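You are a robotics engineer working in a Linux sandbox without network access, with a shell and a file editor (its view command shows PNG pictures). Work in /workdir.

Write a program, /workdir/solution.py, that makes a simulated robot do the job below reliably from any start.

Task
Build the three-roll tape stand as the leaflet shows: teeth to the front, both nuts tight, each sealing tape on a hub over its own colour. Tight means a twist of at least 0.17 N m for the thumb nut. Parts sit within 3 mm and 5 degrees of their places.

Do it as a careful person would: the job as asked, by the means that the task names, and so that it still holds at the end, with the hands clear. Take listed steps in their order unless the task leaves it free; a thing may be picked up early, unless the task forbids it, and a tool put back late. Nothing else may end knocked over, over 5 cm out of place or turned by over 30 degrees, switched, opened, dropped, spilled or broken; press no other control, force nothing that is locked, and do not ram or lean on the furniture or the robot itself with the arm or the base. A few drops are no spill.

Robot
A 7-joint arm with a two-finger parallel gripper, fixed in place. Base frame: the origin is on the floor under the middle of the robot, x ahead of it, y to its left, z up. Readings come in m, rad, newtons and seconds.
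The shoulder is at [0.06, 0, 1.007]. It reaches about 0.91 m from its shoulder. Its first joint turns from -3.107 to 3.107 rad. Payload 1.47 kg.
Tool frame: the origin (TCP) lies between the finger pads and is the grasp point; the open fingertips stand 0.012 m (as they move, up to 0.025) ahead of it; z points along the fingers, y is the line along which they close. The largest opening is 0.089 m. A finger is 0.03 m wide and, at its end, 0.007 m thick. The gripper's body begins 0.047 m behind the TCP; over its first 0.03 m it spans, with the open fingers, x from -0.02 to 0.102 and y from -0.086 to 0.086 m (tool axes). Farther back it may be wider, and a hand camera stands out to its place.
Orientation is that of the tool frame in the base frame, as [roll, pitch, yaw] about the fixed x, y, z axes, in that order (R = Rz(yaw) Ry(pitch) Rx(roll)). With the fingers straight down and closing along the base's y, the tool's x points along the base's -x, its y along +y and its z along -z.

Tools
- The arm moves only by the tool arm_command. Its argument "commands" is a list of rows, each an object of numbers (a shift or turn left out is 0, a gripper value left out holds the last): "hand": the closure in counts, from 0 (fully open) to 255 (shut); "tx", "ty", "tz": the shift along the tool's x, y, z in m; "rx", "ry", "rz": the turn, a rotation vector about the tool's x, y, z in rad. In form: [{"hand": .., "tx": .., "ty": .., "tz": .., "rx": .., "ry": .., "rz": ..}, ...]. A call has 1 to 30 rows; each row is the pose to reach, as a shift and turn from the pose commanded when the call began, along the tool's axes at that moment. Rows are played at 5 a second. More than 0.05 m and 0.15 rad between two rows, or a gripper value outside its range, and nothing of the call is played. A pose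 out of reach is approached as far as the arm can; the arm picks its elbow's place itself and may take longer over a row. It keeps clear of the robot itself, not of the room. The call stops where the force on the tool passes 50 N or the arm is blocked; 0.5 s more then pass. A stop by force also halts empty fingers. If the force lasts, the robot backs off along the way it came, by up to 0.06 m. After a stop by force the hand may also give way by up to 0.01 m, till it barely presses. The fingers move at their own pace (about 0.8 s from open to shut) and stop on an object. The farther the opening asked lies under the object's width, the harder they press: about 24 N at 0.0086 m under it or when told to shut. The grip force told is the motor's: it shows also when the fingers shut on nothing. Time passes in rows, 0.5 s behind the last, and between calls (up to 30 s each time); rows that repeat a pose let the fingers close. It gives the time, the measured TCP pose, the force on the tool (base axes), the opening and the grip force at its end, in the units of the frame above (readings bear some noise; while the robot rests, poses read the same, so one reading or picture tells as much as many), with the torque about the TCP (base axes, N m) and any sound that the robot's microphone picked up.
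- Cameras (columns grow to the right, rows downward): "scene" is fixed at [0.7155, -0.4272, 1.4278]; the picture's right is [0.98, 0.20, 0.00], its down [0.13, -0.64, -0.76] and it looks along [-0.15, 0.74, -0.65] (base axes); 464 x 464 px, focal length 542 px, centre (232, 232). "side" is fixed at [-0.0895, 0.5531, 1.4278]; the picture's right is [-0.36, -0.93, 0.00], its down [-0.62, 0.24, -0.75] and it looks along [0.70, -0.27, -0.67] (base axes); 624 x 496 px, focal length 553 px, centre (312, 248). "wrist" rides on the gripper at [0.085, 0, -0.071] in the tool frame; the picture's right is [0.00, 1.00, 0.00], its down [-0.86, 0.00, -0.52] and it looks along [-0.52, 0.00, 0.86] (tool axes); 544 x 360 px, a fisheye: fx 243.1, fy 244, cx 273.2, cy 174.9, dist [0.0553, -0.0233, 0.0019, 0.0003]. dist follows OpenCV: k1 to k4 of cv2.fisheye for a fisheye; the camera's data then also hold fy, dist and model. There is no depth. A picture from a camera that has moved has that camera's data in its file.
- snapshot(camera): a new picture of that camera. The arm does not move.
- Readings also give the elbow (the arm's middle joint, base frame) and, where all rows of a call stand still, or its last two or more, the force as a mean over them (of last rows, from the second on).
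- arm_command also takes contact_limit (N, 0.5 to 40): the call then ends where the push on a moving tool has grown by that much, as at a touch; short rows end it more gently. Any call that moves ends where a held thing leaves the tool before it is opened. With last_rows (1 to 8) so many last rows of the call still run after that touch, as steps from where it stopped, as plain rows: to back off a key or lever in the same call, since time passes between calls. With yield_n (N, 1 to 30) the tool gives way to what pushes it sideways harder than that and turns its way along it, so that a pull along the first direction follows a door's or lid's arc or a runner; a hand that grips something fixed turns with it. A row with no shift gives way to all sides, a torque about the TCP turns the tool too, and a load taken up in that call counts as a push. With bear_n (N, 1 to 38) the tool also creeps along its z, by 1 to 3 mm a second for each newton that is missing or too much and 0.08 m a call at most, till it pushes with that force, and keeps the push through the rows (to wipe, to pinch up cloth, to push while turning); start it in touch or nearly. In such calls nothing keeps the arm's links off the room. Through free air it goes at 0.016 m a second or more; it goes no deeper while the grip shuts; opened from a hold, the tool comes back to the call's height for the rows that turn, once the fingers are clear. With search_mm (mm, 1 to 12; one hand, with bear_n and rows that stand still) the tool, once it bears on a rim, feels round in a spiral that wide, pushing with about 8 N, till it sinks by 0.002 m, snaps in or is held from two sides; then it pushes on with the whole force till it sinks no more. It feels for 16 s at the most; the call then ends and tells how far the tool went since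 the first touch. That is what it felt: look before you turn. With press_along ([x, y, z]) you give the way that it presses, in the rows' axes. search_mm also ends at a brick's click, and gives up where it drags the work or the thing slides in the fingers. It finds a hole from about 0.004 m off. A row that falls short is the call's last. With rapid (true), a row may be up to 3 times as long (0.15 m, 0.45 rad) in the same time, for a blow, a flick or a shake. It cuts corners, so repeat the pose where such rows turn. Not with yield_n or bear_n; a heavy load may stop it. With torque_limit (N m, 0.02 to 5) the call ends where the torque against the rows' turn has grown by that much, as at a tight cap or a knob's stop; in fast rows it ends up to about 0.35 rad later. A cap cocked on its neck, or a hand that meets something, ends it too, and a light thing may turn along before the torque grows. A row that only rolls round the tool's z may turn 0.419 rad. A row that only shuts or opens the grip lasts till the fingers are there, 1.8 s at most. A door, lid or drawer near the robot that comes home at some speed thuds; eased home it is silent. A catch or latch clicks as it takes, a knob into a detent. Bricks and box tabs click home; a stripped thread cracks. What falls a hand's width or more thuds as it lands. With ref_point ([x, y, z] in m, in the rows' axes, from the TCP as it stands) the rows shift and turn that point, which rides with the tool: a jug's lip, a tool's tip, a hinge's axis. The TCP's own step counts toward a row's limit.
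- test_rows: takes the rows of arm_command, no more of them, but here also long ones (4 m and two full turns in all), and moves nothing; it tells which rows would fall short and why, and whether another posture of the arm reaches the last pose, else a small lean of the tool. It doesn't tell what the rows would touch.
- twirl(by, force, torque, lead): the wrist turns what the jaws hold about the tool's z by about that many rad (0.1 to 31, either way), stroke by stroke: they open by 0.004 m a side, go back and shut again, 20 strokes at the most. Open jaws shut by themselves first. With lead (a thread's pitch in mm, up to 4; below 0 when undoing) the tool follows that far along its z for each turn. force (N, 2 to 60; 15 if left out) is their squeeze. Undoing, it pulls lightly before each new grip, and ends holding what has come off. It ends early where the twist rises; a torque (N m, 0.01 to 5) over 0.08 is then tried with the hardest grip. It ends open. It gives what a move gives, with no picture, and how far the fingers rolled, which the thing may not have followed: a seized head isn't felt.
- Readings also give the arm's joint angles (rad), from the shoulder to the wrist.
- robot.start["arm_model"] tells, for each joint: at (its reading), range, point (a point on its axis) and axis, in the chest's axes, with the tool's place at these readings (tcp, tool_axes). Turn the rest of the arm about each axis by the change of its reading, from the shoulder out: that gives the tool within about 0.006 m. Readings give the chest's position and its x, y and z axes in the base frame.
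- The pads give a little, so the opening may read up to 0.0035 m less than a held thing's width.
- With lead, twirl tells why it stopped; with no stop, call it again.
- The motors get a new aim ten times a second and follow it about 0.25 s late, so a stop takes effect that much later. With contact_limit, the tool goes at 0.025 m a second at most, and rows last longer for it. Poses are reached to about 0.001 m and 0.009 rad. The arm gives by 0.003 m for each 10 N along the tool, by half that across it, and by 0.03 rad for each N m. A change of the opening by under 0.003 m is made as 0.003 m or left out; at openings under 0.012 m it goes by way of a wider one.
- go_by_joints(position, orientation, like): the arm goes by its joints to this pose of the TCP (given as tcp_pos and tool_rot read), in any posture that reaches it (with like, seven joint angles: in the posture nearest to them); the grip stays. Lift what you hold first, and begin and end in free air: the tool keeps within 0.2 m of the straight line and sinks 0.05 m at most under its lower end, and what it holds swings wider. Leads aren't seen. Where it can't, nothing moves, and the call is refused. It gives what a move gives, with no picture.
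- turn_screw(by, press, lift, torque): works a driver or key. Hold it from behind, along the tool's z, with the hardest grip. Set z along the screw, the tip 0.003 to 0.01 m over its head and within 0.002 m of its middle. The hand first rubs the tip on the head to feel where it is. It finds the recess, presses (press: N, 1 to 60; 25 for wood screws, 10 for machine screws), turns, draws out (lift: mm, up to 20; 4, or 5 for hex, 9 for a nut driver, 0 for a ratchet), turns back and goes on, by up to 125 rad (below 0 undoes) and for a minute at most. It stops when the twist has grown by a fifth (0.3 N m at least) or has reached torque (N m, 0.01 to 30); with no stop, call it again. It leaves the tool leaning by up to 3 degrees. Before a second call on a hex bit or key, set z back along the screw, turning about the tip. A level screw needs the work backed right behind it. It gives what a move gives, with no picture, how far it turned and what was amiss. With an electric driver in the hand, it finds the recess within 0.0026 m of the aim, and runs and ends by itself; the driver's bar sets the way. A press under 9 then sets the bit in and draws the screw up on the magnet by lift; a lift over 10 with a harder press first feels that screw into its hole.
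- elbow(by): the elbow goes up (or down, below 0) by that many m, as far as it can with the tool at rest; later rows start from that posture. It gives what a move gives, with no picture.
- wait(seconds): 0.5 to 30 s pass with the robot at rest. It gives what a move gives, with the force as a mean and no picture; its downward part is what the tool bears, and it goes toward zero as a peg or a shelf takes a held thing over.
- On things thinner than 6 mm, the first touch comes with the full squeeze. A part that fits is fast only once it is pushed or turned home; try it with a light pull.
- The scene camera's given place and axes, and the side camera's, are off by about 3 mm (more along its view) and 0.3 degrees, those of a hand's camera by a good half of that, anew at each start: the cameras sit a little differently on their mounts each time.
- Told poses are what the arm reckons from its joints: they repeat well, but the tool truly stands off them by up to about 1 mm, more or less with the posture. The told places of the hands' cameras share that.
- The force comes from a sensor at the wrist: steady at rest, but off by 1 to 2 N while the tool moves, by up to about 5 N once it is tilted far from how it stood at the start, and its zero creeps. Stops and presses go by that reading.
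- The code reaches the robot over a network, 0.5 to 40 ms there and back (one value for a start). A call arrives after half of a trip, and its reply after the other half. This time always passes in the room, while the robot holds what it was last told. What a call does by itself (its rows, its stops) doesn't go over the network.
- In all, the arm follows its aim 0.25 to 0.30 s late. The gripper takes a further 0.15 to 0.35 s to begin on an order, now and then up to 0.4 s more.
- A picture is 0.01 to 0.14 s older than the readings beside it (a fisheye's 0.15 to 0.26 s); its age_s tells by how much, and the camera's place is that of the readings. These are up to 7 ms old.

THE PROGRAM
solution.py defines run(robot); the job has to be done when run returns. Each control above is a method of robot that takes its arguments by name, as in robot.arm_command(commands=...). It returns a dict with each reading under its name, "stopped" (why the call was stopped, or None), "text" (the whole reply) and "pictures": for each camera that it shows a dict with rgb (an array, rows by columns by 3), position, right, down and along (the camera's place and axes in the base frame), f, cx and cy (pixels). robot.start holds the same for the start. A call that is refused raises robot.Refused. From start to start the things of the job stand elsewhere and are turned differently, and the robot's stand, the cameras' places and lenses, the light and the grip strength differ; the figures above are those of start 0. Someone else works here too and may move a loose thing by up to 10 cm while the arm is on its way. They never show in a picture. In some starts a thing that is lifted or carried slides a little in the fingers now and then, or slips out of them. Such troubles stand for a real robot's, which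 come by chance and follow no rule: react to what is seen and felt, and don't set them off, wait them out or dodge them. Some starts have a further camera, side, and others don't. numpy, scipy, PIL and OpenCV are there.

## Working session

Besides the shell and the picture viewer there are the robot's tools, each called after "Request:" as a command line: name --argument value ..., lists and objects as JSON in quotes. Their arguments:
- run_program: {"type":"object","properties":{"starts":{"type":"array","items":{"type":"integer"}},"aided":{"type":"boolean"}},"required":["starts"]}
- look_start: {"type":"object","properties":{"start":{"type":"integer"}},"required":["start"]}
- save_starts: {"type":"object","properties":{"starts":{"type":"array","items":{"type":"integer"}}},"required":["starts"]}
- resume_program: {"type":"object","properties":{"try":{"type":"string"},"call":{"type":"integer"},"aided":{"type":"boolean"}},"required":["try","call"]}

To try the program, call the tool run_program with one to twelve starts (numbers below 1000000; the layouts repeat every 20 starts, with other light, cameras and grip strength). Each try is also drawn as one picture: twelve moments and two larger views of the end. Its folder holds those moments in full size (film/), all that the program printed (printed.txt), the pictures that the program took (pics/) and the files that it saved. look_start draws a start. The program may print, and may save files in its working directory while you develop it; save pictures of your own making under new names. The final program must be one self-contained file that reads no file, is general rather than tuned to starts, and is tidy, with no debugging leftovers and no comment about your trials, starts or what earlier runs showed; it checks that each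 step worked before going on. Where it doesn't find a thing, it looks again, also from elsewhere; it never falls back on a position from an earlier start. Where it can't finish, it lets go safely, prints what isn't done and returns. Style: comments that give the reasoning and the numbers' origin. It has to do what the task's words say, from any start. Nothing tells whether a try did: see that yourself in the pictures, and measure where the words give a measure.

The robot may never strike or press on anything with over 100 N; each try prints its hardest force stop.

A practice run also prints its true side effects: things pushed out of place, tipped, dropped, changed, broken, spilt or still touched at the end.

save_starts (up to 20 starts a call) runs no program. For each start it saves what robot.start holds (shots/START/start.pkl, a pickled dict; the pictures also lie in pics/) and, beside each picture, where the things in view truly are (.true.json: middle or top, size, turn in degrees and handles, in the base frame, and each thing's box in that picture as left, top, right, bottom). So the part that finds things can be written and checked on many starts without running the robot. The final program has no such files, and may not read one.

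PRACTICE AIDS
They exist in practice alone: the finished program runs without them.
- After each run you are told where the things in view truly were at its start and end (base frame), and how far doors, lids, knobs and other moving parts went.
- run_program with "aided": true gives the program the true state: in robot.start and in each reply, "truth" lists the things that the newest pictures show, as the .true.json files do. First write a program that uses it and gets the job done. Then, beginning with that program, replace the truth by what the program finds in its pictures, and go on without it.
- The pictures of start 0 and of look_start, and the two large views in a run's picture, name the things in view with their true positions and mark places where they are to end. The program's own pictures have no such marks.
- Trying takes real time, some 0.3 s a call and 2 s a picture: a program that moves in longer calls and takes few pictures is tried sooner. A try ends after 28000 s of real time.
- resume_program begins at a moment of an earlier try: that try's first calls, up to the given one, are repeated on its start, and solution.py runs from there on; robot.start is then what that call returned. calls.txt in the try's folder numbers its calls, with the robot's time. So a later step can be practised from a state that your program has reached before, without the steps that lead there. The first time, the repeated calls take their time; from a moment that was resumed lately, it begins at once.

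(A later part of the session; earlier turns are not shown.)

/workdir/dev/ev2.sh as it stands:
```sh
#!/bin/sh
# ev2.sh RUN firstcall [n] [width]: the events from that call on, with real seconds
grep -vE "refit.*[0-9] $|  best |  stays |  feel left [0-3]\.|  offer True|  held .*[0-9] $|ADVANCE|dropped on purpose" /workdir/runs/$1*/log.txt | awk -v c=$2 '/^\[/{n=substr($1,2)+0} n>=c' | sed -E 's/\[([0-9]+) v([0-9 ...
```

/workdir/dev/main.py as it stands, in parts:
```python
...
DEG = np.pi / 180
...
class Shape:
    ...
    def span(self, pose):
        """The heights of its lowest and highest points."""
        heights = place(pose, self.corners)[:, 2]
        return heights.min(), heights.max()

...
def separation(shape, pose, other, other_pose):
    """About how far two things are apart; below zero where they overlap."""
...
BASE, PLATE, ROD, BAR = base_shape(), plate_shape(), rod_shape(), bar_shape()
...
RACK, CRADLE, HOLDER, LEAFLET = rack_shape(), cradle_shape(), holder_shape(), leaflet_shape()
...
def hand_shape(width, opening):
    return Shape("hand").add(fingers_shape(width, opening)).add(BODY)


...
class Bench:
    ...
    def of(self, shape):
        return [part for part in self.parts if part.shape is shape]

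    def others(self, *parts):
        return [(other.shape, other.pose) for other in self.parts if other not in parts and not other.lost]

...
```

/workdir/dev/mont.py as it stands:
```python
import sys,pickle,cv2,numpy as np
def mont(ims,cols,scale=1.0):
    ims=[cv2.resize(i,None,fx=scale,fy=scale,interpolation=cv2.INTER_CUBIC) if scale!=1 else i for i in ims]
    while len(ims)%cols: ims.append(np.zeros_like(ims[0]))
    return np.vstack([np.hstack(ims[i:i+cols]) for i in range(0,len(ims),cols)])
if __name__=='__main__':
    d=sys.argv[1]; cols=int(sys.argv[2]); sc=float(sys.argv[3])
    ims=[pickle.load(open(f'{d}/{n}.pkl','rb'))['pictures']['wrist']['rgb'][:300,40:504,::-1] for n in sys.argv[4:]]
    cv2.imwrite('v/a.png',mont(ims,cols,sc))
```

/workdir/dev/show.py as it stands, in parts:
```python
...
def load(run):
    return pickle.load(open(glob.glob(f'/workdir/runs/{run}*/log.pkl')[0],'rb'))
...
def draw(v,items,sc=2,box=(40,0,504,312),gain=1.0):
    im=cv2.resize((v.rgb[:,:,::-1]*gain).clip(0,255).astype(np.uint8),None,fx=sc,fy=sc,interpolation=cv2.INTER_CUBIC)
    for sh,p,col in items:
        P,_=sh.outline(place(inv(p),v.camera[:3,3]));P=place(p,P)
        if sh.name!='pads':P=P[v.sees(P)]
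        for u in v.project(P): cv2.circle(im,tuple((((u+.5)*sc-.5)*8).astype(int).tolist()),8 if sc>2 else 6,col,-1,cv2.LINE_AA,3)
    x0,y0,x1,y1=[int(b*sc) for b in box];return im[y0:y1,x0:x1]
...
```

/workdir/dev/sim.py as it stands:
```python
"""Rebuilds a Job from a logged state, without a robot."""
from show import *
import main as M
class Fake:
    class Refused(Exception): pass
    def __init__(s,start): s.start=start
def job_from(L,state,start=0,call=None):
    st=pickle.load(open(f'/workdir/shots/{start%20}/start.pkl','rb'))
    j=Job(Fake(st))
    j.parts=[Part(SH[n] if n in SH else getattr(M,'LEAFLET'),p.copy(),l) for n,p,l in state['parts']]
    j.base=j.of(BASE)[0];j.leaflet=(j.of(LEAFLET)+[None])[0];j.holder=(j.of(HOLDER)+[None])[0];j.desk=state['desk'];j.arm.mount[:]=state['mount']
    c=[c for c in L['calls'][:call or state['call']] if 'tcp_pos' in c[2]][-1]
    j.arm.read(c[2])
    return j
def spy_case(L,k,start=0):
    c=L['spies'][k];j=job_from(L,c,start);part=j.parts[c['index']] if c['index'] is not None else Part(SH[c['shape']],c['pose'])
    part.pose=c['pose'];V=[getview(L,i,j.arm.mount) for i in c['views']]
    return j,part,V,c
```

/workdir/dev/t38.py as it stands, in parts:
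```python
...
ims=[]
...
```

View /workdir/runs/040_start147/film.png

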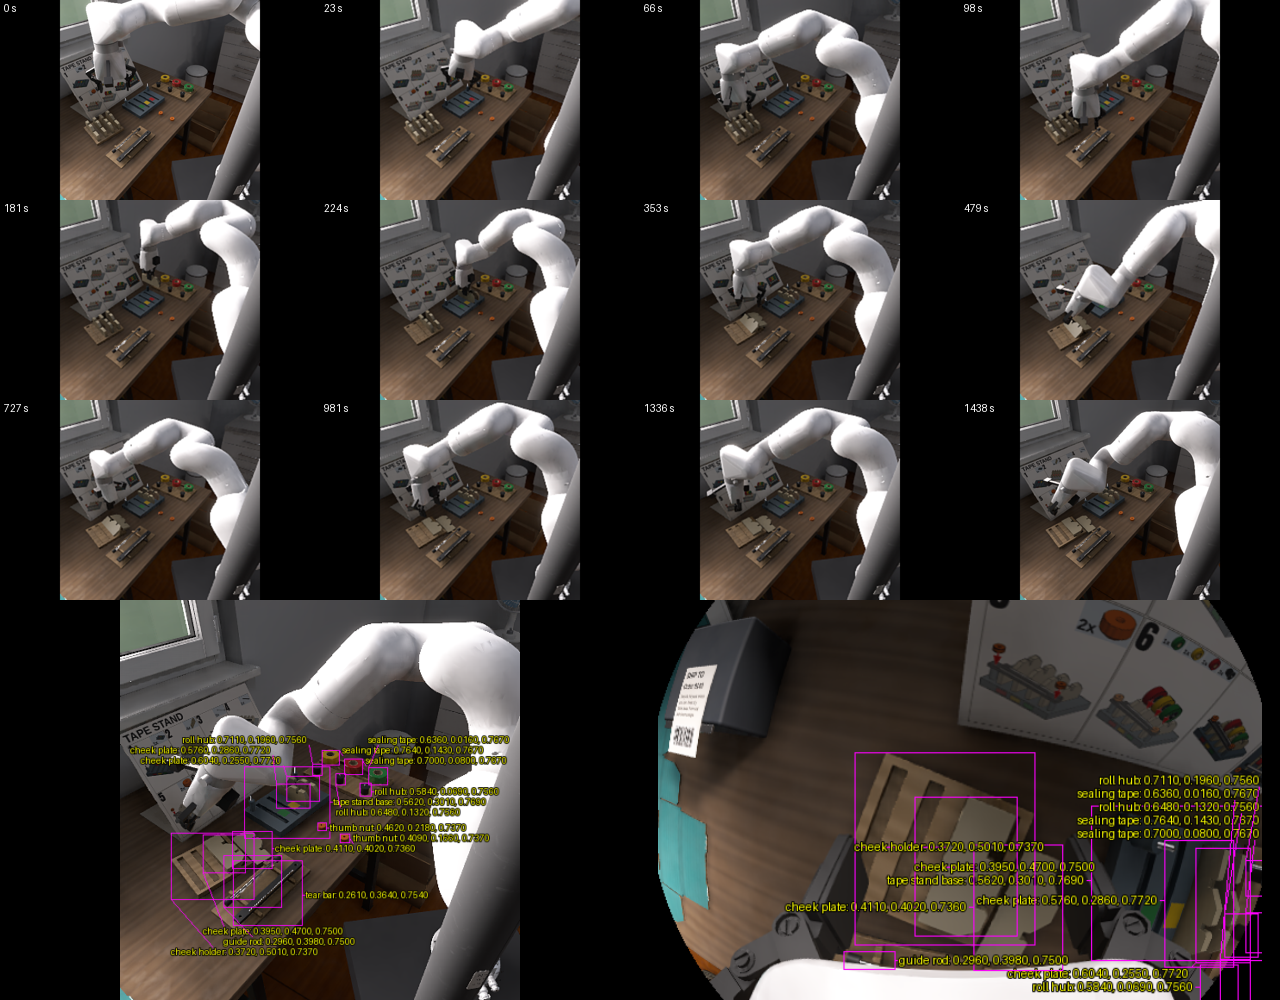

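```bash
cd /workdir && sh dev/ev2.sh 040_start147 338 400 150 | grep -v "choose cheek plate None"; sed -n '/\[146 /,/Trying again/p' runs/040_start147/log.txt | cut -c1-150
```

```text
338 v55 1435s GONE cheek plate 3 0.33/0.40 [ -5 0 0 -13 -56 30] err [-1 2 6] tilt 90
338 v55 1515s spy 14 r 160 cheek plate [430 539 738] up [-1, 0, 0] 0.69 err [ 13 54 -12] tilt 90
339 v55 1534s choose cheek plate ('cost 0.7 w56 lean -30/60 room 0.4', [404, 260, 790], [0, 1, 0])
349 v57 1542s feel left 9.3 calls 2 [-1.6 -0.5 3.2]
Trying again: the fingers met something at the cheek plate
366 v60 1605s spy 15 r 160 cheek plate [379 493 750] up [1, 0, 0] 0.70 err [-0 -0 -0] tilt 90
367 v60 1620s choose cheek plate ('cost 0.7 w56 lean 30/-60 room 0.4', [404, 260, 790], [0, 1, 0])
377 v62 1629s feel left 8.5 calls 2 [-0.9 -1.2 3.4]
Trying again: the fingers met something at the cheek plate
394 v65 1682s spy 16 r 160 cheek plate [395 425 735] up [-1, 0, 0] 0.76 err [-0 -1 -1] tilt 90
409 v68 1728s spy 17 r 100 cheek plate [395 425 736] up [-1, 0, 0] 0.73 err [-1 -0 -0] tilt 90
410 v68 1770s RAKE cheek plate False [395 425 736] [0 0 0]
410 v68 1781s RAKE cheek plate False [430 539 738] [0 0 0]
410 v68 1814s RAKE cheek plate False [395 425 736] [0 0 0]
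410 v68 1826s RAKE cheek plate False [430 539 738] [0 0 0]
Trying again: the cheek plate can't be taken where it lies
426 v71 1890s spy 18 r 160 cheek plate [395 425 736] up [-1, 0, 0] 0.74 err [-1 -0 -0] tilt 90
443 v74 1944s RAKE cheek plate False [395 425 736] [0 0 0]
443 v74 1955s RAKE cheek plate False [430 539 738] [0 0 0]
443 v74 1989s RAKE cheek plate False [395 425 736] [0 0 0]
443 v74 1999s RAKE cheek plate False [430 539 738] [0 0 0]
Trying again: the cheek plate can't be taken where it lies
459 v77 2059s spy 19 r 160 cheek plate [395 425 736] up [-1, 0, 0] 0.73 err [-1 -0 -0] tilt 90
476 v80 2113s RAKE cheek plate False [395 425 736] [0 0 0]
476 v80 2125s RAKE cheek plate False [430 539 738] [0 0 0]
476 v80 2161s RAKE cheek plate False [395 425 736] [0 0 0]
476 v80 2172s RAKE cheek plate False [430 539 738] [0 0 0]
Trying again: the cheek plate can't be taken where it lies
492 v83 2230s spy 20 r 160 cheek plate [395 425 736] up [-1, 0, 0] 0.74 err [-1 -0 -0] tilt 90
509 v86 2275s RAKE cheek plate False [395 425 736] [0 0 0]
509 v86 2285s RAKE cheek plate False [430 539 738] [0 0 0]
509 v86 2315s RAKE cheek plate False [395 425 736] [0 0 0]
509 v86 2325s RAKE cheek plate False [430 539 738] [0 0 0]
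Trying again: the cheek plate can't be taken where it lies
525 v89 2384s spy 21 r 160 cheek plate [395 425 736] up [-1, 0, 0] 0.74 err [-0 -0 -0] tilt 90
Traceback (most recent call last):
 File "/workdir/dev/rec.py", line 108, in main
 M.run(Spy(robot,cap))
 ~~~~~^^^^^^^^^^^^^^^^
 File "/workdir/dev/main.py", line 1958, in run
 job.build()
 ~~~~~~~~~^^
 File "/workdir/dev/main.py", line 1946, in build
 if not self.advance():
 ~~~~~~~~~~~~^^
 File "/workdir/dev/rec.py", line 33, in <lambda>
 def deco(g): setattr(cls,name,lambda s,*a,**k:g(f,s,*a,**k))
 ~^^^^^^^^^^^^
 File "/workdir/dev/rec.py", line 80, in _
 File "/workdir/dev/main.py", line 1927, in advance
 self.find(lost)
 ~~~~~~~~~^^^^^^
 File "/workdir/dev/main.py", line 1216, in find
 views = self.circle(guess)
 File "/workdir/dev/main.py", line 1101, in circle
 return [self.look_at((*pose[:2, 3], self.desk + 30), yaw, lean, distance, opening)
 ~~~~~~~~~~~~^^^^^^^^^^^^^^^^^^^^^^^^^^^^^^^^^^^^^^^^^^^^^^^^^^^^^^^^^^^^^^
 File "/workdir/dev/main.py", line 1096, in look_at
 self.go(tool, opening=None if self.held else opening)
 ~~~~~~~^^^^^^^^^^^^^^^^^^^^^^^^^^^^^^^^^^^^^^^^^^^^^^
 File "/workdir/dev/main.py", line 1079, in go
 self.arm.move(goal, opening=opening)
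 ~~~~~~~~~~~~~^^^^^^^^^^^^^^^^^^^^^^^
 File "/workdir/dev/main.py", line 949, in move
 self.play(poses[first:first + 30], opening)
 ~~~~~~~~~^^^^^^^^^^^^^^^^^^^^^^^^^^^^^^^^^^
 File "/workdir/dev/main.py", line 932, in play
 reply = self.read(self.robot.arm_command(commands=rows, **options))
 ~~~~~~~~~~~~~~~~~~~~~~^^^^^^^^^^^^^^^^^^^^^^^^^^
 File "/workdir/dev/rec.py", line 90, in f
 if time.time()-s.t0>s.cap: raise TimeoutError('real time cap')
 ^^^^^^^^^^^^^^^^^^^^^^^^^^^^^^^^^^^
TimeoutError: real time cap
[146 v26 373s] choose cheek plate ('cost 0.0 w12 lean 0/0 room 2.1', [547.0, 317.0, 744.0], [0.0, 0.0, 1.0])
[151 v27 378s]   refit cheek plate [ 0.2  0.  -0.   0.   0.  -0.7] 0.69 
[154 v28 380s]   refit cheek plate [-0.1  0.3 -0.1  0.   0.  -1.7] 0.66 
[154 v28 381s]   refit cheek plate [ 0.1 -0.2  0.1  0.   0.   0.5] 0.66 
[155 v28 382s]   feel left 0.8 calls 1 [-0.7 -0.1  0.1]
   STOP 158 arm_command stopped in row 5: the held thing left the tool; the commanded pose is now the measured one
Trying again: the arm was stopped: stopped in row 5: the held thing left the tool; the commanded pose is now the measured one
```

```bash
cd /workdir && grep -n -i "50 N\|hardest\|force" runs/040_start140/log.txt | head; sh dev/ev2.sh 040_start140 160 80 150 | grep -v "choose .* None"; python - <<'E'
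import pickle
L=pickle.load(open('/workdir/runs/040_start140/log.pkl','rb'))
import numpy as np
for i,c in enumerate(L['calls']):
    f=c[2].get('ft_force')
    if f is not None and np.linalg.norm(f)>15 or 'force' in (c[2].get('stopped') or ''): print(i+1,c[0],{k:v for k,v in c[1].items() if k!='commands'},f,c[2].get('stopped'))
E
```

```text
175 v31 442s feel left 11.0 calls 2 [ 0.3 -0.2 0.9]
 STOP 177 arm_command stopped in row 3: it sank and bears again, or is held from two sides; the commanded pose i
178 v31 450s offer False [ -0.3 -2.7 4.4 -77.2 -9.4 1.1]
191 v33 463s feel left 10.5 calls 2 [ 0.1 -0.4 1.8]
 STOP 193 arm_command stopped in row 3: it sank and bears again, or is held from two sides; the commanded pose i
200 v34 473s choose cheek plate ('cost 0.0 w12 lean 0/0 room 19.9', [599, 325, 745], [0, 0, 1])
230 v39 501s feel left 8.9 calls 2 [ 0.1 0.4 -0.4]
 STOP 232 arm_command stopped in row 3: it sank and bears again, or is held from two sides; the commanded pose i
239 v40 519s choose guide rod ('cost 0.0 w8 lean 45/45 room 4.1', [648, 279, 783], [-1, 0, 0])
268 v45 544s feel left 4.3 calls 2 [-0.3 0.6 1.1]
274 v46 548s choose tear bar ('cost 0.6 w20 lean 0/0 room 12.1', [673, 292, 788], [0, 0, 1])
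291 v49 560s held tear bar [ 0.5 -1.2 3.6 -0.8 -6 1.1] 0.64 w19.9 err [ 1 -0 -3] tilt 0 SLID
NEWKEY 296 arm_command heard thud
298 v49 565s DROP tear bar f 0.06 [357 360 910]
317 v52 579s GONE tear bar 3 0.07/0.08 [ 1 1 -2 10 18 -1] err [-46 75 116] tilt 140
317 v52 737s spy 6 r 160 tear bar [419 287 742] up [0, -0.67, -0.74] 0.67 err [-0 0 -1] tilt 140
332 v55 834s spy 7 r 100 tear bar [419 287 742] up [0, -0.67, -0.74] 0.64 err [-0 0 -0] tilt 140
340 v55 858s RAKE tear bar True [419 287 742] [ -1 -39 0]
356 v58 869s GONE tear bar 3 0.12/0.12 [ 0 -5 -6 -8 -29 46] err [2 8 3] tilt 158
356 v58 982s spy 8 r 160 tear bar [415 242 741] up [0, -0.37, -0.93] 0.53 err [ 0 -0 -0] tilt 158
357 v58 999s choose tear bar ('cost 1.0 w20 lean -0/0 room -0.3', [479, 268, 746], [0, 0.8, -0.5])
400 v65 1034s GONE tear bar 3 0.22/0.27 [ -1 -6 3 62 -12 -57] err [-15 -1 6] tilt 158
400 v65 1152s spy 9 r 160 tear bar [499 269 740] up [0, -0.37, -0.93] 0.72 err [ 0 0 -1] tilt 158
409 v65 1183s RAKE tear bar True [499 269 740] [ 1 -99 0]
425 v68 1194s GONE tear bar 3 0.22/0.54 [ -1 4 -1 -37 -15 -37] err [-5 10 -1] tilt 158
425 v68 1309s spy 10 r 160 tear bar [505 161 740] up [0, -0.37, -0.93] 0.71 err [-0 -1 -1] tilt 158
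426 v68 1328s choose tear bar ('cost 1.0 w20 lean -0/-0 room -0.8', [479, 268, 746], [0, 0.8, -0.5])
472 v75 1400s choose tear bar ('cost 0.3 w8 lean 30/20 room 2.4', [321, 379, 754], [0, 0.7, 0.7])
Trying again: the fingers missed the tear bar
502 v80 1447s choose tear bar ('cost 0.7 w8 lean -30/-20 room 5.5', [321, 379, 754], [0, 0.7, 0.7])
545 v87 1488s GONE tear bar 3 0.16/0.19 [ 2 1 -1 41 -2 -6] err [-8 -8 1] tilt 0
545 v87 1595s spy 11 r 160 tear bar [326 382 746] up [0, 0, 1] 0.62 err [ 0 -0 -1] tilt 0
546 v87 1605s choose tear bar ('cost 0.6 w20 lean 0/0 room 11.4', [672, 293, 788], [0, 0, 1])
561 v90 1617s held tear bar [ 0.4 -0.2 3.1 -1 -6.8 -2.2] 0.65 w19.9 err [ 1 -1 -3] tilt 0 SLID
The tape stand is built.
139 arm_command {'contact_limit': 4.0} [0.7, 0.0, 0.6] stopped in row 6: the force on the tool changed by as much as was asked; the commanded pose now lies on the row's line, as far along as the tool got
174 arm_command {'contact_limit': 4.0} [0.5, -0.1, 0.7] stopped in row 3: the force on the tool changed by as much as was asked; the commanded pose now lies on the row's line, as far along as the tool got
175 arm_command {'contact_limit': 4.0} [0.3, -0.2, 0.9] stopped in row 3: the force on the tool changed by as much as was asked; the commanded pose now lies on the row's line, as far along as the tool got
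190 arm_command {'contact_limit': 4.0} [0.7, -0.2, 0.5] stopped in row 3: the force on the tool changed by as much as was asked; the commanded pose now lies on the row's line, as far along as the tool got
191 arm_command {'contact_limit': 4.0} [0.1, -0.4, 1.8] stopped in row 3: the force on the tool changed by as much as was asked; the commanded pose now lies on the row's line, as far along as the tool got
229 arm_command {'contact_limit': 4.0} [-0.2, -0.3, 0.1] stopped in row 4: the force on the tool changed by as much as was asked; the commanded pose now lies on the row's line, as far along as the tool got
230 arm_command {'contact_limit': 4.0} [0.1, 0.4, -0.4] stopped in row 3: the force on the tool changed by as much as was asked; the commanded pose now lies on the row's line, as far along as the tool got
267 arm_command {'contact_limit': 4.0} [-0.1, 0.5, 0.1] stopped in row 8: the force on the tool changed by as much as was asked; the commanded pose now lies on the row's line, as far along as the tool got
268 arm_command {'contact_limit': 4.0} [-0.3, 0.6, 1.1] stopped in row 3: the force on the tool changed by as much as was asked; the commanded pose now lies on the row's line, as far along as the tool got
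379 arm_command {'contact_limit': 3} [0.1, 1.3, 0.0] stopped in row 5: the force on the tool passed its limit at 50 N (the readings are from after the stop); the commanded pose is now the measured one
380 arm_command {'contact_limit': 3} [0.5, 0.8, 0.5] stopped in row 2: the force on the tool changed by as much as was asked; the commanded pose now lies on the row's line, as far along as the tool got
450 arm_command {'contact_limit': 3} [-0.2, 0.5, 0.1] stopped in row 5: the force on the tool changed by as much as was asked; the commanded pose now lies on the row's line, as far along as the tool got
451 arm_command {'contact_limit': 3} [0.7, 0.6, 0.5] stopped in row 2: the force on the tool changed by as much as was asked; the commanded pose now lies on the row's line, as far along as the tool got
```

```bash
cd /workdir && for d in runs/*/; do f=$d/log.txt; [ -f $f ] || f=$d/printed.txt; [ -f $f ] || continue; n=$(grep -c -E "Trying again: (the arm was stopped.*left the tool|a part slipped)" $f); if [ $n -gt 0 ]; then echo "$d $n | $(grep -B12 -E "Trying again: (the arm was stopped.*left the tool|a part slipped)" $f | grep -oE "choose [a-z ]+" | tail -1) | $(tail -1 $f | cut -c1-60)"; fi; done; ls runs | wc -l
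```

```text
runs/020_start24/ 1 | choose cheek plate  | Not done: fitting a cheek plate, fitting a cheek plate, fitt
runs/020_start28/ 3 | choose tear bar  | Not done: fitting a tear bar, fitting a thumb nut, fitting a
runs/021_start21/ 1 | choose guide rod  | The tape stand is built.
runs/021_start24/ 3 | choose tape on its hub  | The tape stand is built.
runs/021_start28/ 2 | choose thumb nut  | Not done: fitting a cheek plate, fitting a cheek plate, fitt
runs/022_start28/ 1 | choose cheek plate  | Not done: fitting a cheek plate, fitting a guide rod, fittin
runs/022_start29/ 1 | choose thumb nut  | Not done: fitting a roll of tape, fitting a roll of tape, fi
runs/022_start30/ 1 | choose guide rod  | Not done: fitting a roll of tape, fitting a roll of tape
runs/023_start40/ 2 | choose cheek plate  | The tape stand is built.
runs/023_start45/ 1 | choose base  | Not done: fitting a cheek plate, fitting a cheek plate, fitt
runs/029_start51/ 1 | choose roll hub  | Not done: fitting a roll of tape
runs/029_start53/ 1 | choose tape on its hub  | The tape stand is built.
runs/029_start55/ 3 | choose guide rod  | The tape stand is built.
runs/029_start59/ 1 | choose tape on its hub  | Not done: fitting a roll of tape, fitting a roll of tape
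runs/030_start65/ 3 | choose cheek plate  | The tape stand is built.
runs/030_start70/ 1 | choose cheek plate  | TimeoutError: real time cap
runs/032_start73/ 1 | choose guide rod  | The tape stand is built.
runs/032_start74/ 1 | choose cheek plate  | The tape stand is built.
runs/032_start75/ 1 | choose base  | The tape stand is built.
runs/032_start78/ 1 | choose tape on its hub  | The tape stand is built.
runs/032_start80/ 1 | choose tape on its hub  | The tape stand is built.
runs/033_start100/ 2 |  | The tape stand is built.
runs/033_start101/ 1 |  | The tape stand is built.
runs/033_start105/ 1 |  | The tape stand is built.
runs/033_start111/ 1 |  | The tape stand is built.
runs/034_start113/ 1 |  | The tape stand is built.
runs/034_start115/ 1 |  | The tape stand is built.
runs/034_start117/ 1 |  | The tape stand is built.
runs/034_start431773/ 2 |  | The tape stand is built.
runs/037_start100/ 3 |  | The tape stand is built.
runs/037_start11919/ 2 |  | The tape stand is built.
runs/037_start6417/ 1 |  | Not done: fitting a thumb nut, fitting a roll of tape, fitti
runs/037_start8611/ 1 |  | The tape stand is built.
runs/038_start122/ 2 | choose cheek plate  | TimeoutError: real time cap
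runs/038_start125/ 3 | choose tear bar  | TimeoutError: real time cap
runs/040_start142/ 3 | choose guide rod  | The tape stand is built.
runs/040_start143/ 1 | choose cheek plate  | TimeoutError: real time cap
runs/040_start147/ 1 | choose cheek plate  | TimeoutError: real time cap
runs/040_start154/ 1 | choose cheek plate  | The tape stand is built.
172
```

```bash
cd /workdir/dev && export OMP_NUM_THREADS=1 && cat t38.py && cat > t45.py <<'E'
from sim import *
L=load('040_start147');ims=[]
for k in (6,14,16):
    j,part,V,c=spy_case(L,k,147)
    for v in V: ims.append(draw(v,[(PLATE,c['found'][0],(0,255,0))]+[(s,p,(0,255,255)) for s,p in j.others(part) if s in (PLATE,RACK)],1.4,(100,20,440,312),1.8))
cv2.imwrite('/workdir/v/a.png',mont(ims,3))
E
python t45.py
```

```text
"""all fits of a search"""
from sim import *
import sys
run,k=sys.argv[1],int(sys.argv[2]);L=load(run);j,part,V,c=spy_case(L,k,int(run.split('start')[1]))
F=[];cr=j.credit;ref=M.refine;last=[0]
def refine(*a,**kw):
    r=ref(*a,**kw);last[0]=r[1];return r
M.refine=refine
def credit(p,pose,slack,leaning=False):
    r=cr(p,pose,slack,leaning)
    if slack==3: F.append(('level',pose,last[0],r))
    if slack==4: F.append(('free',pose,ref([v.without(j.others(part)) for v in V],part.shape,pose,(.1,.1,.1,0,0,0),j.others(part),(1.5,))[1]*.87,r))
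    return r
j.credit=credit
p,q=j.spy(part,V,c['centre'],c['radius']);seen=[]
for kind,pose,s,r in sorted(F,key=lambda f:-f[2]):
    key=(kind,tuple((pose[:3,3]/2).round()),tuple(spun(part.shape,pose)[2,:3].round(1)))
    if key not in seen and len(seen)<6: seen.append(key);print(run,k,kind,pose[:3,3].round(),spun(part.shape,pose)[2,:3],'%.2f'%s,r,'low %.1f'%(part.shape.span(pose)[0]-j.desk))
ims=[]
for v in V:
    u=v.project(p[:3,3]);h=int(max(part.shape.radius*1.5,30));sc=170/h
    x0,y0=int(np.clip(u[0]-h,0,544-2*h)),int(np.clip(u[1]-h,0,360-2*h))
    ims.append(cv2.resize(draw(v,[(part.shape,p,(0,255,0))] if len(ims)==1 else [],sc,(x0,y0,x0+2*h,y0+2*h),1.2),(340,340)))
cv2.imwrite(f'/workdir/v/{sys.argv[3]}.png',np.hstack(ims))
```

View /workdir/v/a.png

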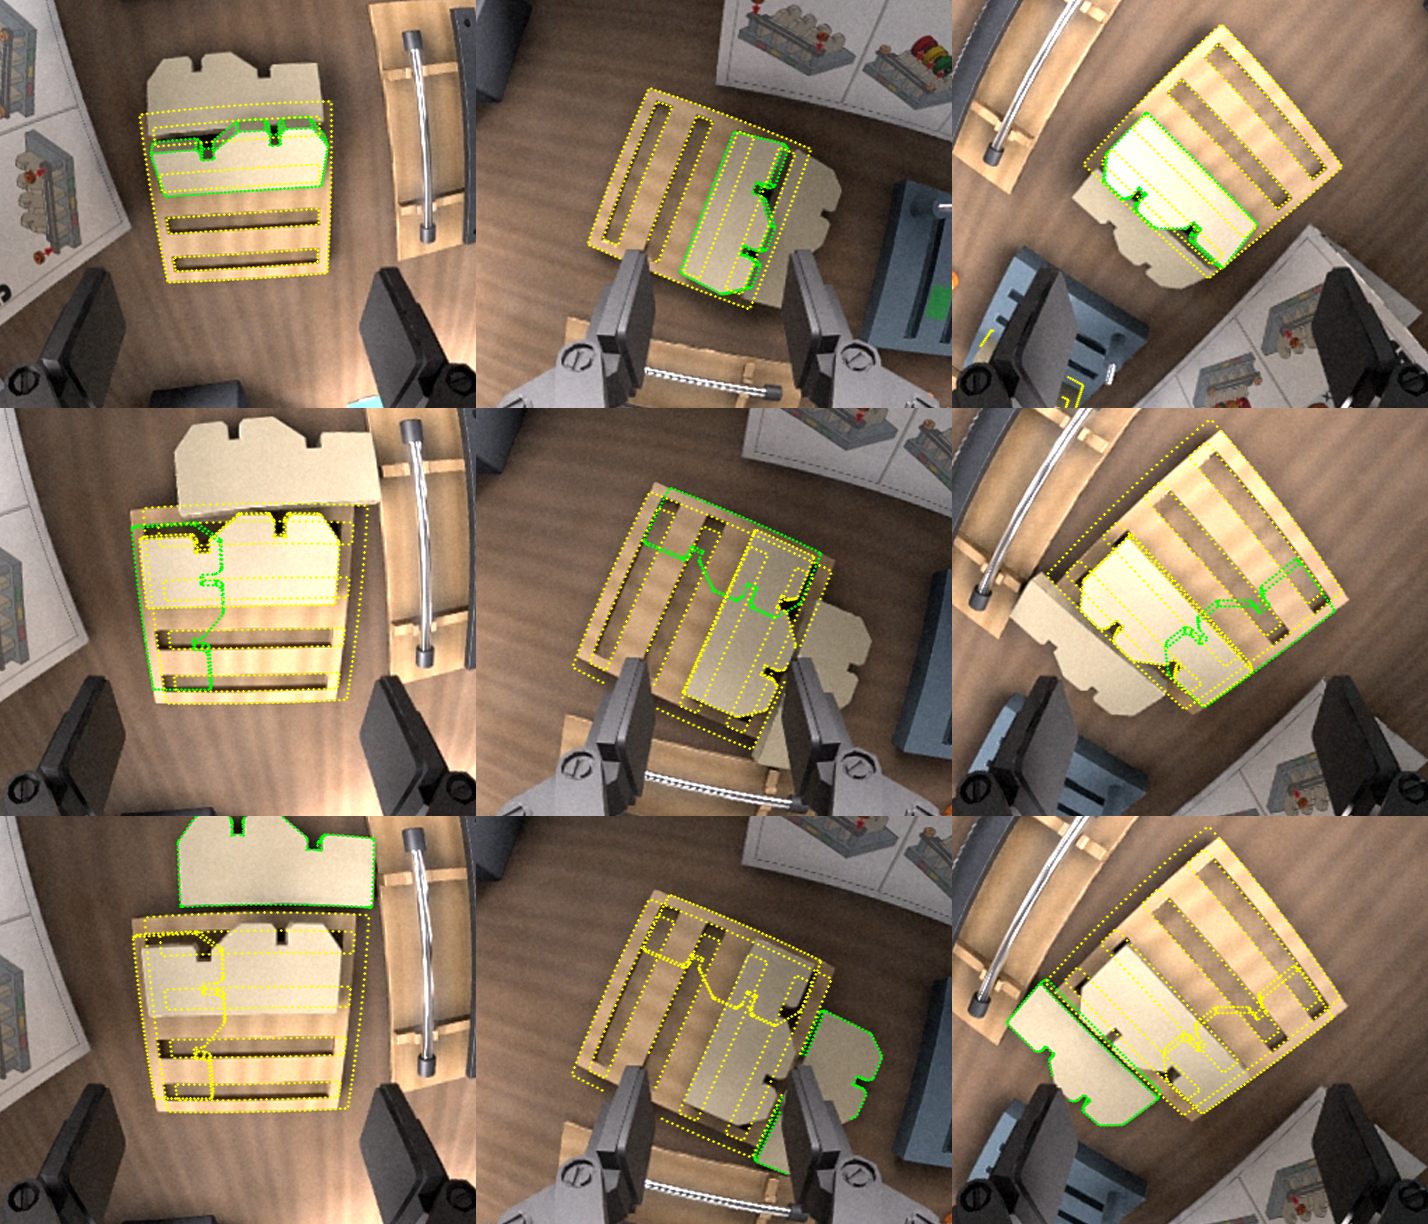

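```bash
cd /workdir && head -c 600 runs/037_start100/calls.txt; echo; for d in runs/03[3-9]*/ runs/040*/ runs/032*/ runs/030*/; do grep -H "left the tool" $d/calls.txt | cut -c1-200; done | head -50; cd dev; cat > t46.py <<'E'
from sim import *
import sys
L=load('040_start147');st=[s for s in L['states'] if s['call']==191][0];j=job_from(L,st,147)
for part in j.of(PLATE)[:]:
    if abs(part.pose[2,2])>.95: continue
    print(part.pose[:3,3].round(),part.pose[2,:3])
    R=[]
    for g in j.handling[PLATE].turning:
        t=part.pose@g.pose
        if t[2,2]<-np.cos(68*DEG) and abs(t[2,1])<np.sin(60*DEG):
            h=hand_shape(g.width,g.opening)
            gaps=[('desk',h.span(t)[0]-j.desk)]+[(s.name,separation(h,t,s,p)) for s,p in j.others(part)]
            n,r=min(gaps,key=lambda e:e[1]);R.append((r,n,g.width,round(g.cost,2),t[2,:3].round(2)))
    for r in sorted(R,key=lambda r:-r[0])[:6]: print('  ',r)
E
python t46.py
```

```text
1 2.1 s go_by_joints
2 4.2 s go_by_joints
3 5.2 s arm_command
4 6.2 s wait
5 6.2 s snapshot
6 7.4 s go_by_joints
7 8.7 s go_by_joints
8 9.6 s arm_command
9 10.6 s wait
10 10.6 s snapshot
11 11.8 s go_by_joints
12 13.0 s go_by_joints
13 14.0 s arm_command
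14 15.0 s wait
15 15.0 s snapshot
16 20.6 s go_by_joints
17 22.6 s go_by_joints
18 23.5 s arm_command
19 24.5 s wait
20 24.5 s snapshot
21 26.1 s go_by_joints
22 27.9 s go_by_joints
23 29.4 s arm_command
24 30.4 s wait
25 30.4 s snapshot
26 32.5 s go_by_joints
27 34.8 s go_by_joints
28 36.3 s arm_command
29 37.3 s wait
30 37.3 s snapshot
31 47Traceback (most recent call last):
  File "/workdir/dev/t46.py", line 3, in <module>
    L=load('040_start147');st=[s for s in L['states'] if s['call']==191][0];j=job_from(L,st,147)
                              ~~~~~~~~~~~~~~~~~~~~~~~~~~~~~~~~~~~~~~~~~~^^^
IndexError: list index out of range
```

```bash
cd /workdir/dev && export OMP_NUM_THREADS=1 && sed -i "s/s\['call'\]==191/s['call']>=190/" t46.py && python t46.py; cat > t47.py <<'E'
"""natural slips: what was the arm doing?"""
from show import *
for f in sorted(glob.glob('/workdir/runs/0[234]*/log.pkl')):
    if int(f.split('/')[-2][:3])<29: continue
    L=pickle.load(open(f,'rb'));C=L['calls'];shut=None
    for i,c in enumerate(C):
        if c[0]=='arm_command' and len(c[1]['commands'])==1 and c[1]['commands'][0].get('hand')==255: shut=i
        if 'left the tool' in (c[2].get('stopped') or '') and shut:
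            a=np.array(C[shut][2]['tcp_pos'])*1000;b=np.array(c[2]['tcp_pos'])*1000
            T=[t['name'] for k in C[:shut] if k[0]=='snapshot' for t in k[2].get('truth',[])]
            print(f.split('/')[-2],i+1,c[0][:5],'calls after grip',i-shut,'w %.0f'%(C[shut][2]['width']*1000),'dt %.1f'%(c[2]['t']-C[shut][2]['t']),'level %.0f up %.0f'%(np.hypot(*(b-a)[:2]),(b-a)[2]))
E
python t47.py
```

```text
[397. 503. 742.] [ 0.88 -0.    0.48]
   (np.float64(-2.8752481844986804), 'plate rack', 56, 0.33, array([ 0.62,  0.48, -0.62]))
   (np.float64(-3.7793227162347875), 'plate rack', 56, 0.0, array([-0.  , -0.48, -0.88]))
   (np.float64(-3.779322716234816), 'plate rack', 56, 0.0, array([ 0.  ,  0.48, -0.88]))
   (np.float64(-4.459745599491114), 'plate rack', 56, 0.58, array([ 0.44,  0.48, -0.76]))
   (np.float64(-4.459745599491164), 'plate rack', 56, 0.58, array([-0.44, -0.48, -0.76]))
   (np.float64(-4.47929892228202), 'plate rack', 56, 0.33, array([-0.44, -0.48, -0.76]))
[423. 467. 757.] [-0.92  0.   -0.39]
   (np.float64(-3.655120421306295), 'cheek plate', 56, 0.71, array([-0.24,  0.39, -0.89]))
   (np.float64(-3.6551204213063784), 'cheek plate', 56, 0.71, array([ 0.24, -0.39, -0.89]))
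   (np.float64(-4.426202742263442), 'cheek plate', 56, 0.71, array([ 0.46, -0.39, -0.8 ]))
   (np.float64(-4.426202742263499), 'cheek plate', 56, 0.71, array([-0.46,  0.39, -0.8 ]))
   (np.float64(-4.736578604018916), 'cheek plate', 56, 0.71, array([ 0.  , -0.39, -0.92]))
   (np.float64(-4.7365786040189874), 'cheek plate', 56, 0.71, array([-0.  ,  0.39, -0.92]))
029_start51 673 go_by calls after grip 6 w 30 dt 6.9 level 6 up 106
029_start53 734 arm_c calls after grip 2 w 58 dt 3.1 level 1 up 101
029_start55 85 arm_c calls after grip 4 w 29 dt 5.4 level 13 up 54
029_start55 113 arm_c calls after grip 4 w 29 dt 6.0 level 0 up 65
029_start55 280 arm_c calls after grip 1 w 8 dt 1.4 level 0 up 16
029_start59 555 arm_c calls after grip 2 w 58 dt 2.8 level 1 up 98
030_start65 179 arm_c calls after grip 2 w 12 dt 2.8 level 1 up 108
030_start65 231 arm_c calls after grip 2 w 56 dt 3.5 level 5 up 122
030_start65 283 arm_c calls after grip 2 w 56 dt 3.0 level 1 up 109
030_start70 193 arm_c calls after grip 7 w 12 dt 7.8 level 236 up 53
032_start73 253 arm_c calls after grip 1 w 8 dt 1.3 level 1 up 15
032_start74 125 arm_c calls after grip 2 w 12 dt 2.7 level 1 up 106
032_start75 97 arm_c calls after grip 4 w 29 dt 5.1 level 15 up 53
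032_start78 512 arm_c calls after grip 2 w 58 dt 3.0 level 0 up 100
032_start80 620 go_by calls after grip 7 w 57 dt 6.9 level 36 up 114
038_start122 184 arm_c calls after grip 2 w 12 dt 2.6 level 0 up 111
038_start122 384 arm_c calls after grip 2 w 12 dt 2.7 level 0 up 106
038_start125 89 arm_c calls after grip 4 w 29 dt 5.8 level 16 up 64
038_start125 117 arm_c calls after grip 4 w 29 dt 4.9 level 0 up 58
038_start125 366 arm_c calls after grip 1 w 19 dt 1.0 level 2 up 14
040_start142 87 arm_c calls after grip 4 w 29 dt 4.9 level 12 up 51
040_start142 248 arm_c calls after grip 7 w 12 dt 7.3 level 256 up 54
040_start142 384 arm_c calls after grip 2 w 8 dt 2.6 level 1 up 105
040_start143 194 arm_c calls after grip 2 w 12 dt 2.5 level 0 up 107
040_start147 158 arm_c calls after grip 2 w 12 dt 2.9 level 1 up 110
040_start154 196 arm_c calls after grip 2 w 12 dt 2.7 level 1 up 100
```

```bash
cd /workdir && sed -n '/\[442 /,/GONE tear bar/p' runs/040_start143/log.txt | cut -c1-170 | grep -v None; python - <<'E'
import pickle
L=pickle.load(open('/workdir/runs/040_start143/log.pkl','rb'))
import numpy as np
for i,c in list(enumerate(L['calls']))[455:472]:
    d=c[2];print(i+1,c[0],d.get('t'),d.get('tcp_pos'),d.get('width'),d.get('ft_force'),d.get('heard',''),[(t['centre'],t['tilt'],t['yaw']) for t in d.get('truth',[]) if t['name']=='tear bar'] if c[0]=='snapshot' else '')
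E
cd dev; python show.py 040_start143 3 1.2 75 76 77
```

```text
[442 v72 889s] choose tear bar ('cost 0.0 w8 lean 19/-0 room 2.8', [300.0, 115.0, 753.0], [0.0, 0.7, 0.7])
[447 v73 895s]   refit tear bar [ 0.9  0.5  0.1  0.3 -0.8  0.5] 0.40 
[450 v74 897s]   refit tear bar [ 0.8  0.2  0.1  0.6 -1.4  0.8] 0.47 
[450 v74 897s]   refit tear bar [-0.5 -0.1 -0.  -0.3  0.7 -0.4] 0.43 
[451 v74 898s]   feel left 0.5 calls 1 [ 0.2 -0.3  0.1]
[457 v75 904s]   held tear bar [ 0.   0.3  0.1 -0.1  0.7 -0.6] 0.45 w8.2 err [ 6.  3. -3.] tilt 61 
[463 v76 910s]   held tear bar [-0.   0.5  0.2 -0.2 -3.3  2. ] 0.45 w8.2 err [-5. -1.  5.] tilt 136 
[466 v76 913s]   feel left 6.7 calls 2 [-0.4  0.1  1.6]
NEWKEY 469 arm_command heard thud, thud, thud
[469 v76 915s] ADVANCE ['fitting a tear bar'] ['tear bar']
[486 v79 930s]   refit rest of rod and bar [-0.2 -0.4  0.8  0.   0.   2.3] 0.69 
[486 v79 930s]   GONE tear bar 3 0.07/0.11 [-4  1  1 18 -6  8] err [161. -49. 635.] tilt 94
456 snapshot None None None None  [([0.407, -0.092, 0.889], 61, -63.0)]
457 wait 692.6 [0.4147, -0.0817, 0.9013] 0.0082 [-0.4, -0.7, -0.3]  
458 go_by_joints 695.1 [0.3618, 0.0172, 0.9239] 0.0082 [0.0, 0.1, -0.1]  
459 go_by_joints 697.4 [0.3092, 0.1143, 0.8994] 0.0082 [-0.1, -0.2, 0.0]  
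460 arm_command 699.2 [0.3089, 0.1148, 0.7924] 0.0082 [-0.2, 0.0, 0.0]  
461 wait 700.2 [0.309, 0.1147, 0.7927] 0.0082 [-0.3, 0.1, 0.0]  
462 snapshot None None None None  [([0.299, 0.116, 0.778], 136, 90.0)]
463 wait 701.2 [0.309, 0.1147, 0.7926] 0.0082 [-0.2, -0.2, 0.1]  
464 arm_command 702.5 [0.3089, 0.1149, 0.7784] 0.0082 [-0.6, 0.3, -0.1]  
465 arm_command 703.8 [0.3089, 0.115, 0.7727] 0.0082 [-0.4, 0.0, 1.8]  
466 arm_command 704.8 [0.309, 0.1149, 0.7727] 0.0082 [-0.4, 0.1, 1.6]  
467 arm_command 706.0 [0.309, 0.1149, 0.7727] 0.0153 [-0.2, -0.2, 1.0]  
468 arm_command 707.1 [0.3238, 0.1145, 0.7869] 0.0153 [-0.3, 0.0, 0.8]  
469 arm_command 708.3 [0.3236, 0.1148, 0.8168] 0.0153 [-0.3, -0.2, 0.7] thud, thud, thud 
470 wait 709.3 [0.3236, 0.1148, 0.8166] 0.0153 [-0.2, 0.2, 0.4]  
471 arm_command 710.9 [0.3233, 0.1146, 0.8996] 0.0153 [-0.3, 0.1, 0.4]  
472 go_by_joints 713.7 [0.3089, 0.1147, 0.8859] 0.0153 [-0.4, 0.0, 0.1]  
```

View /workdir/v/a.png

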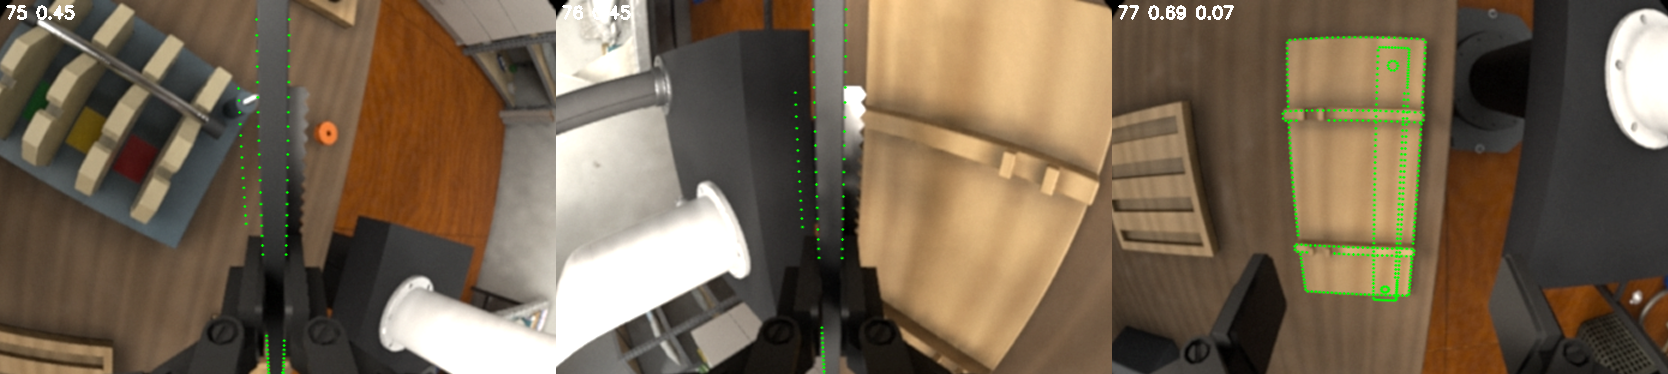

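```bash
cd /workdir && grep -E "refit plate rack|plate rack" runs/040_start147/log.txt | cut -c1-120; for r in runs/03[0289]_* runs/040*; do grep -hE "refit (plate rack|roll holder|rest of)" $r/log.txt; done | awk '{for(i=NF;i>0;i--) if ($i ~ /^0\.[0-9][0-9]$/) {print $5,substr($i,1,3);break}}' | sort | uniq -c
```

```text
[31 v5 54s]   best plate rack [391. 513. 729.] up [0.0, 0.0, 1.0] 0.57 
[31 v5 54s] spy 1 r 450 plate rack [391. 513. 729.] up [0.0, 0.0, 1.0] 0.57 
[46 v8 71s]   best plate rack [392. 513. 730.] up [0.0, 0.0, 1.0] 0.55 
[174 v31 404s]   refit plate rack [-0.  -0.3 -0.1  0.   0.   0.7] 0.49 
[190 v34 510s]   refit plate rack [ 0.2 -0.   0.4  0.   0.   0.5] 0.59 
[215 v37 746s]   refit plate rack [0. 0. 0. 0. 0. 0.] 0.30 WEAK 
[215 v37 755s]   best plate rack [376. 503. 731.] up [0.0, 0.0, 1.0] 0.46 
[215 v37 755s] spy 8 r 120 plate rack [376. 503. 731.] up [0.0, 0.0, 1.0] 0.46 
[240 v40 833s]   refit plate rack [-0.  0.  0.  0.  0. -0.] 0.29 WEAK 
[240 v40 838s]   best plate rack [361. 493. 732.] up [0.0, 0.0, 1.0] 0.37 
[240 v40 838s] spy 9 r 120 plate rack [361. 493. 732.] up [0.0, 0.0, 1.0] 0.37 
[256 v43 943s]   refit plate rack [ -1.   -1.3  -1.3   0.    0.  -28.6] 0.60 
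[281 v46 1034s]   refit plate rack [-1.2  5.3 -1.6  0.   0.  10.6] 0.35 
[297 v49 1144s]   refit plate rack [ 1.   0.5  1.8  0.   0.  -0.4] 0.40 
[322 v52 1331s]   refit plate rack [ 0.1 -0.2  0.2  0.   0.   1.4] 0.51 
[338 v55 1434s]   refit plate rack [ 0.   0.   0.   0.   0.  -0.7] 0.50 
[366 v60 1555s]   refit plate rack [-0.2  0.  -0.   0.   0.  -0.3] 0.38 
[394 v65 1640s]   refit plate rack [ 0.   0.1 -0.6  0.   0.   0.3] 0.40 
[409 v68 1701s]   refit plate rack [-0.3 -0.2 -0.1  0.   0.   0.7] 0.44 
[426 v71 1845s]   refit plate rack [ 0.1  0.   0.1  0.   0.  -0. ] 0.45 
[442 v74 1909s]   refit plate rack [ 0.1  0.7  0.3  0.   0.  -1.4] 0.39 
[459 v77 2019s]   refit plate rack [-0.1 -0.7 -0.3  0.   0.   1.1] 0.44 
[475 v80 2078s]   refit plate rack [ 0.   0.5  0.1  0.   0.  -1. ] 0.39 
[492 v83 2187s]   refit plate rack [-0.1 -0.5 -0.3  0.   0.   1.1] 0.43 
[508 v86 2244s]   refit plate rack [ 0.3  0.7  0.5  0.   0.  -0.5] 0.40 
[525 v89 2346s]   refit plate rack [-0.2 -0.8 -0.5  0.   0.   0.3] 0.43 
      1 plate 0.2
      5 plate 0.3
     14 plate 0.4
      7 plate 0.5
     14 plate 0.6
     13 plate 0.7
      1 rest 0.4
     25 rest 0.5
     81 rest 0.6
      7 rest 0.7
      1 roll 0.5
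     69 roll 0.6
     19 roll 0.7
```

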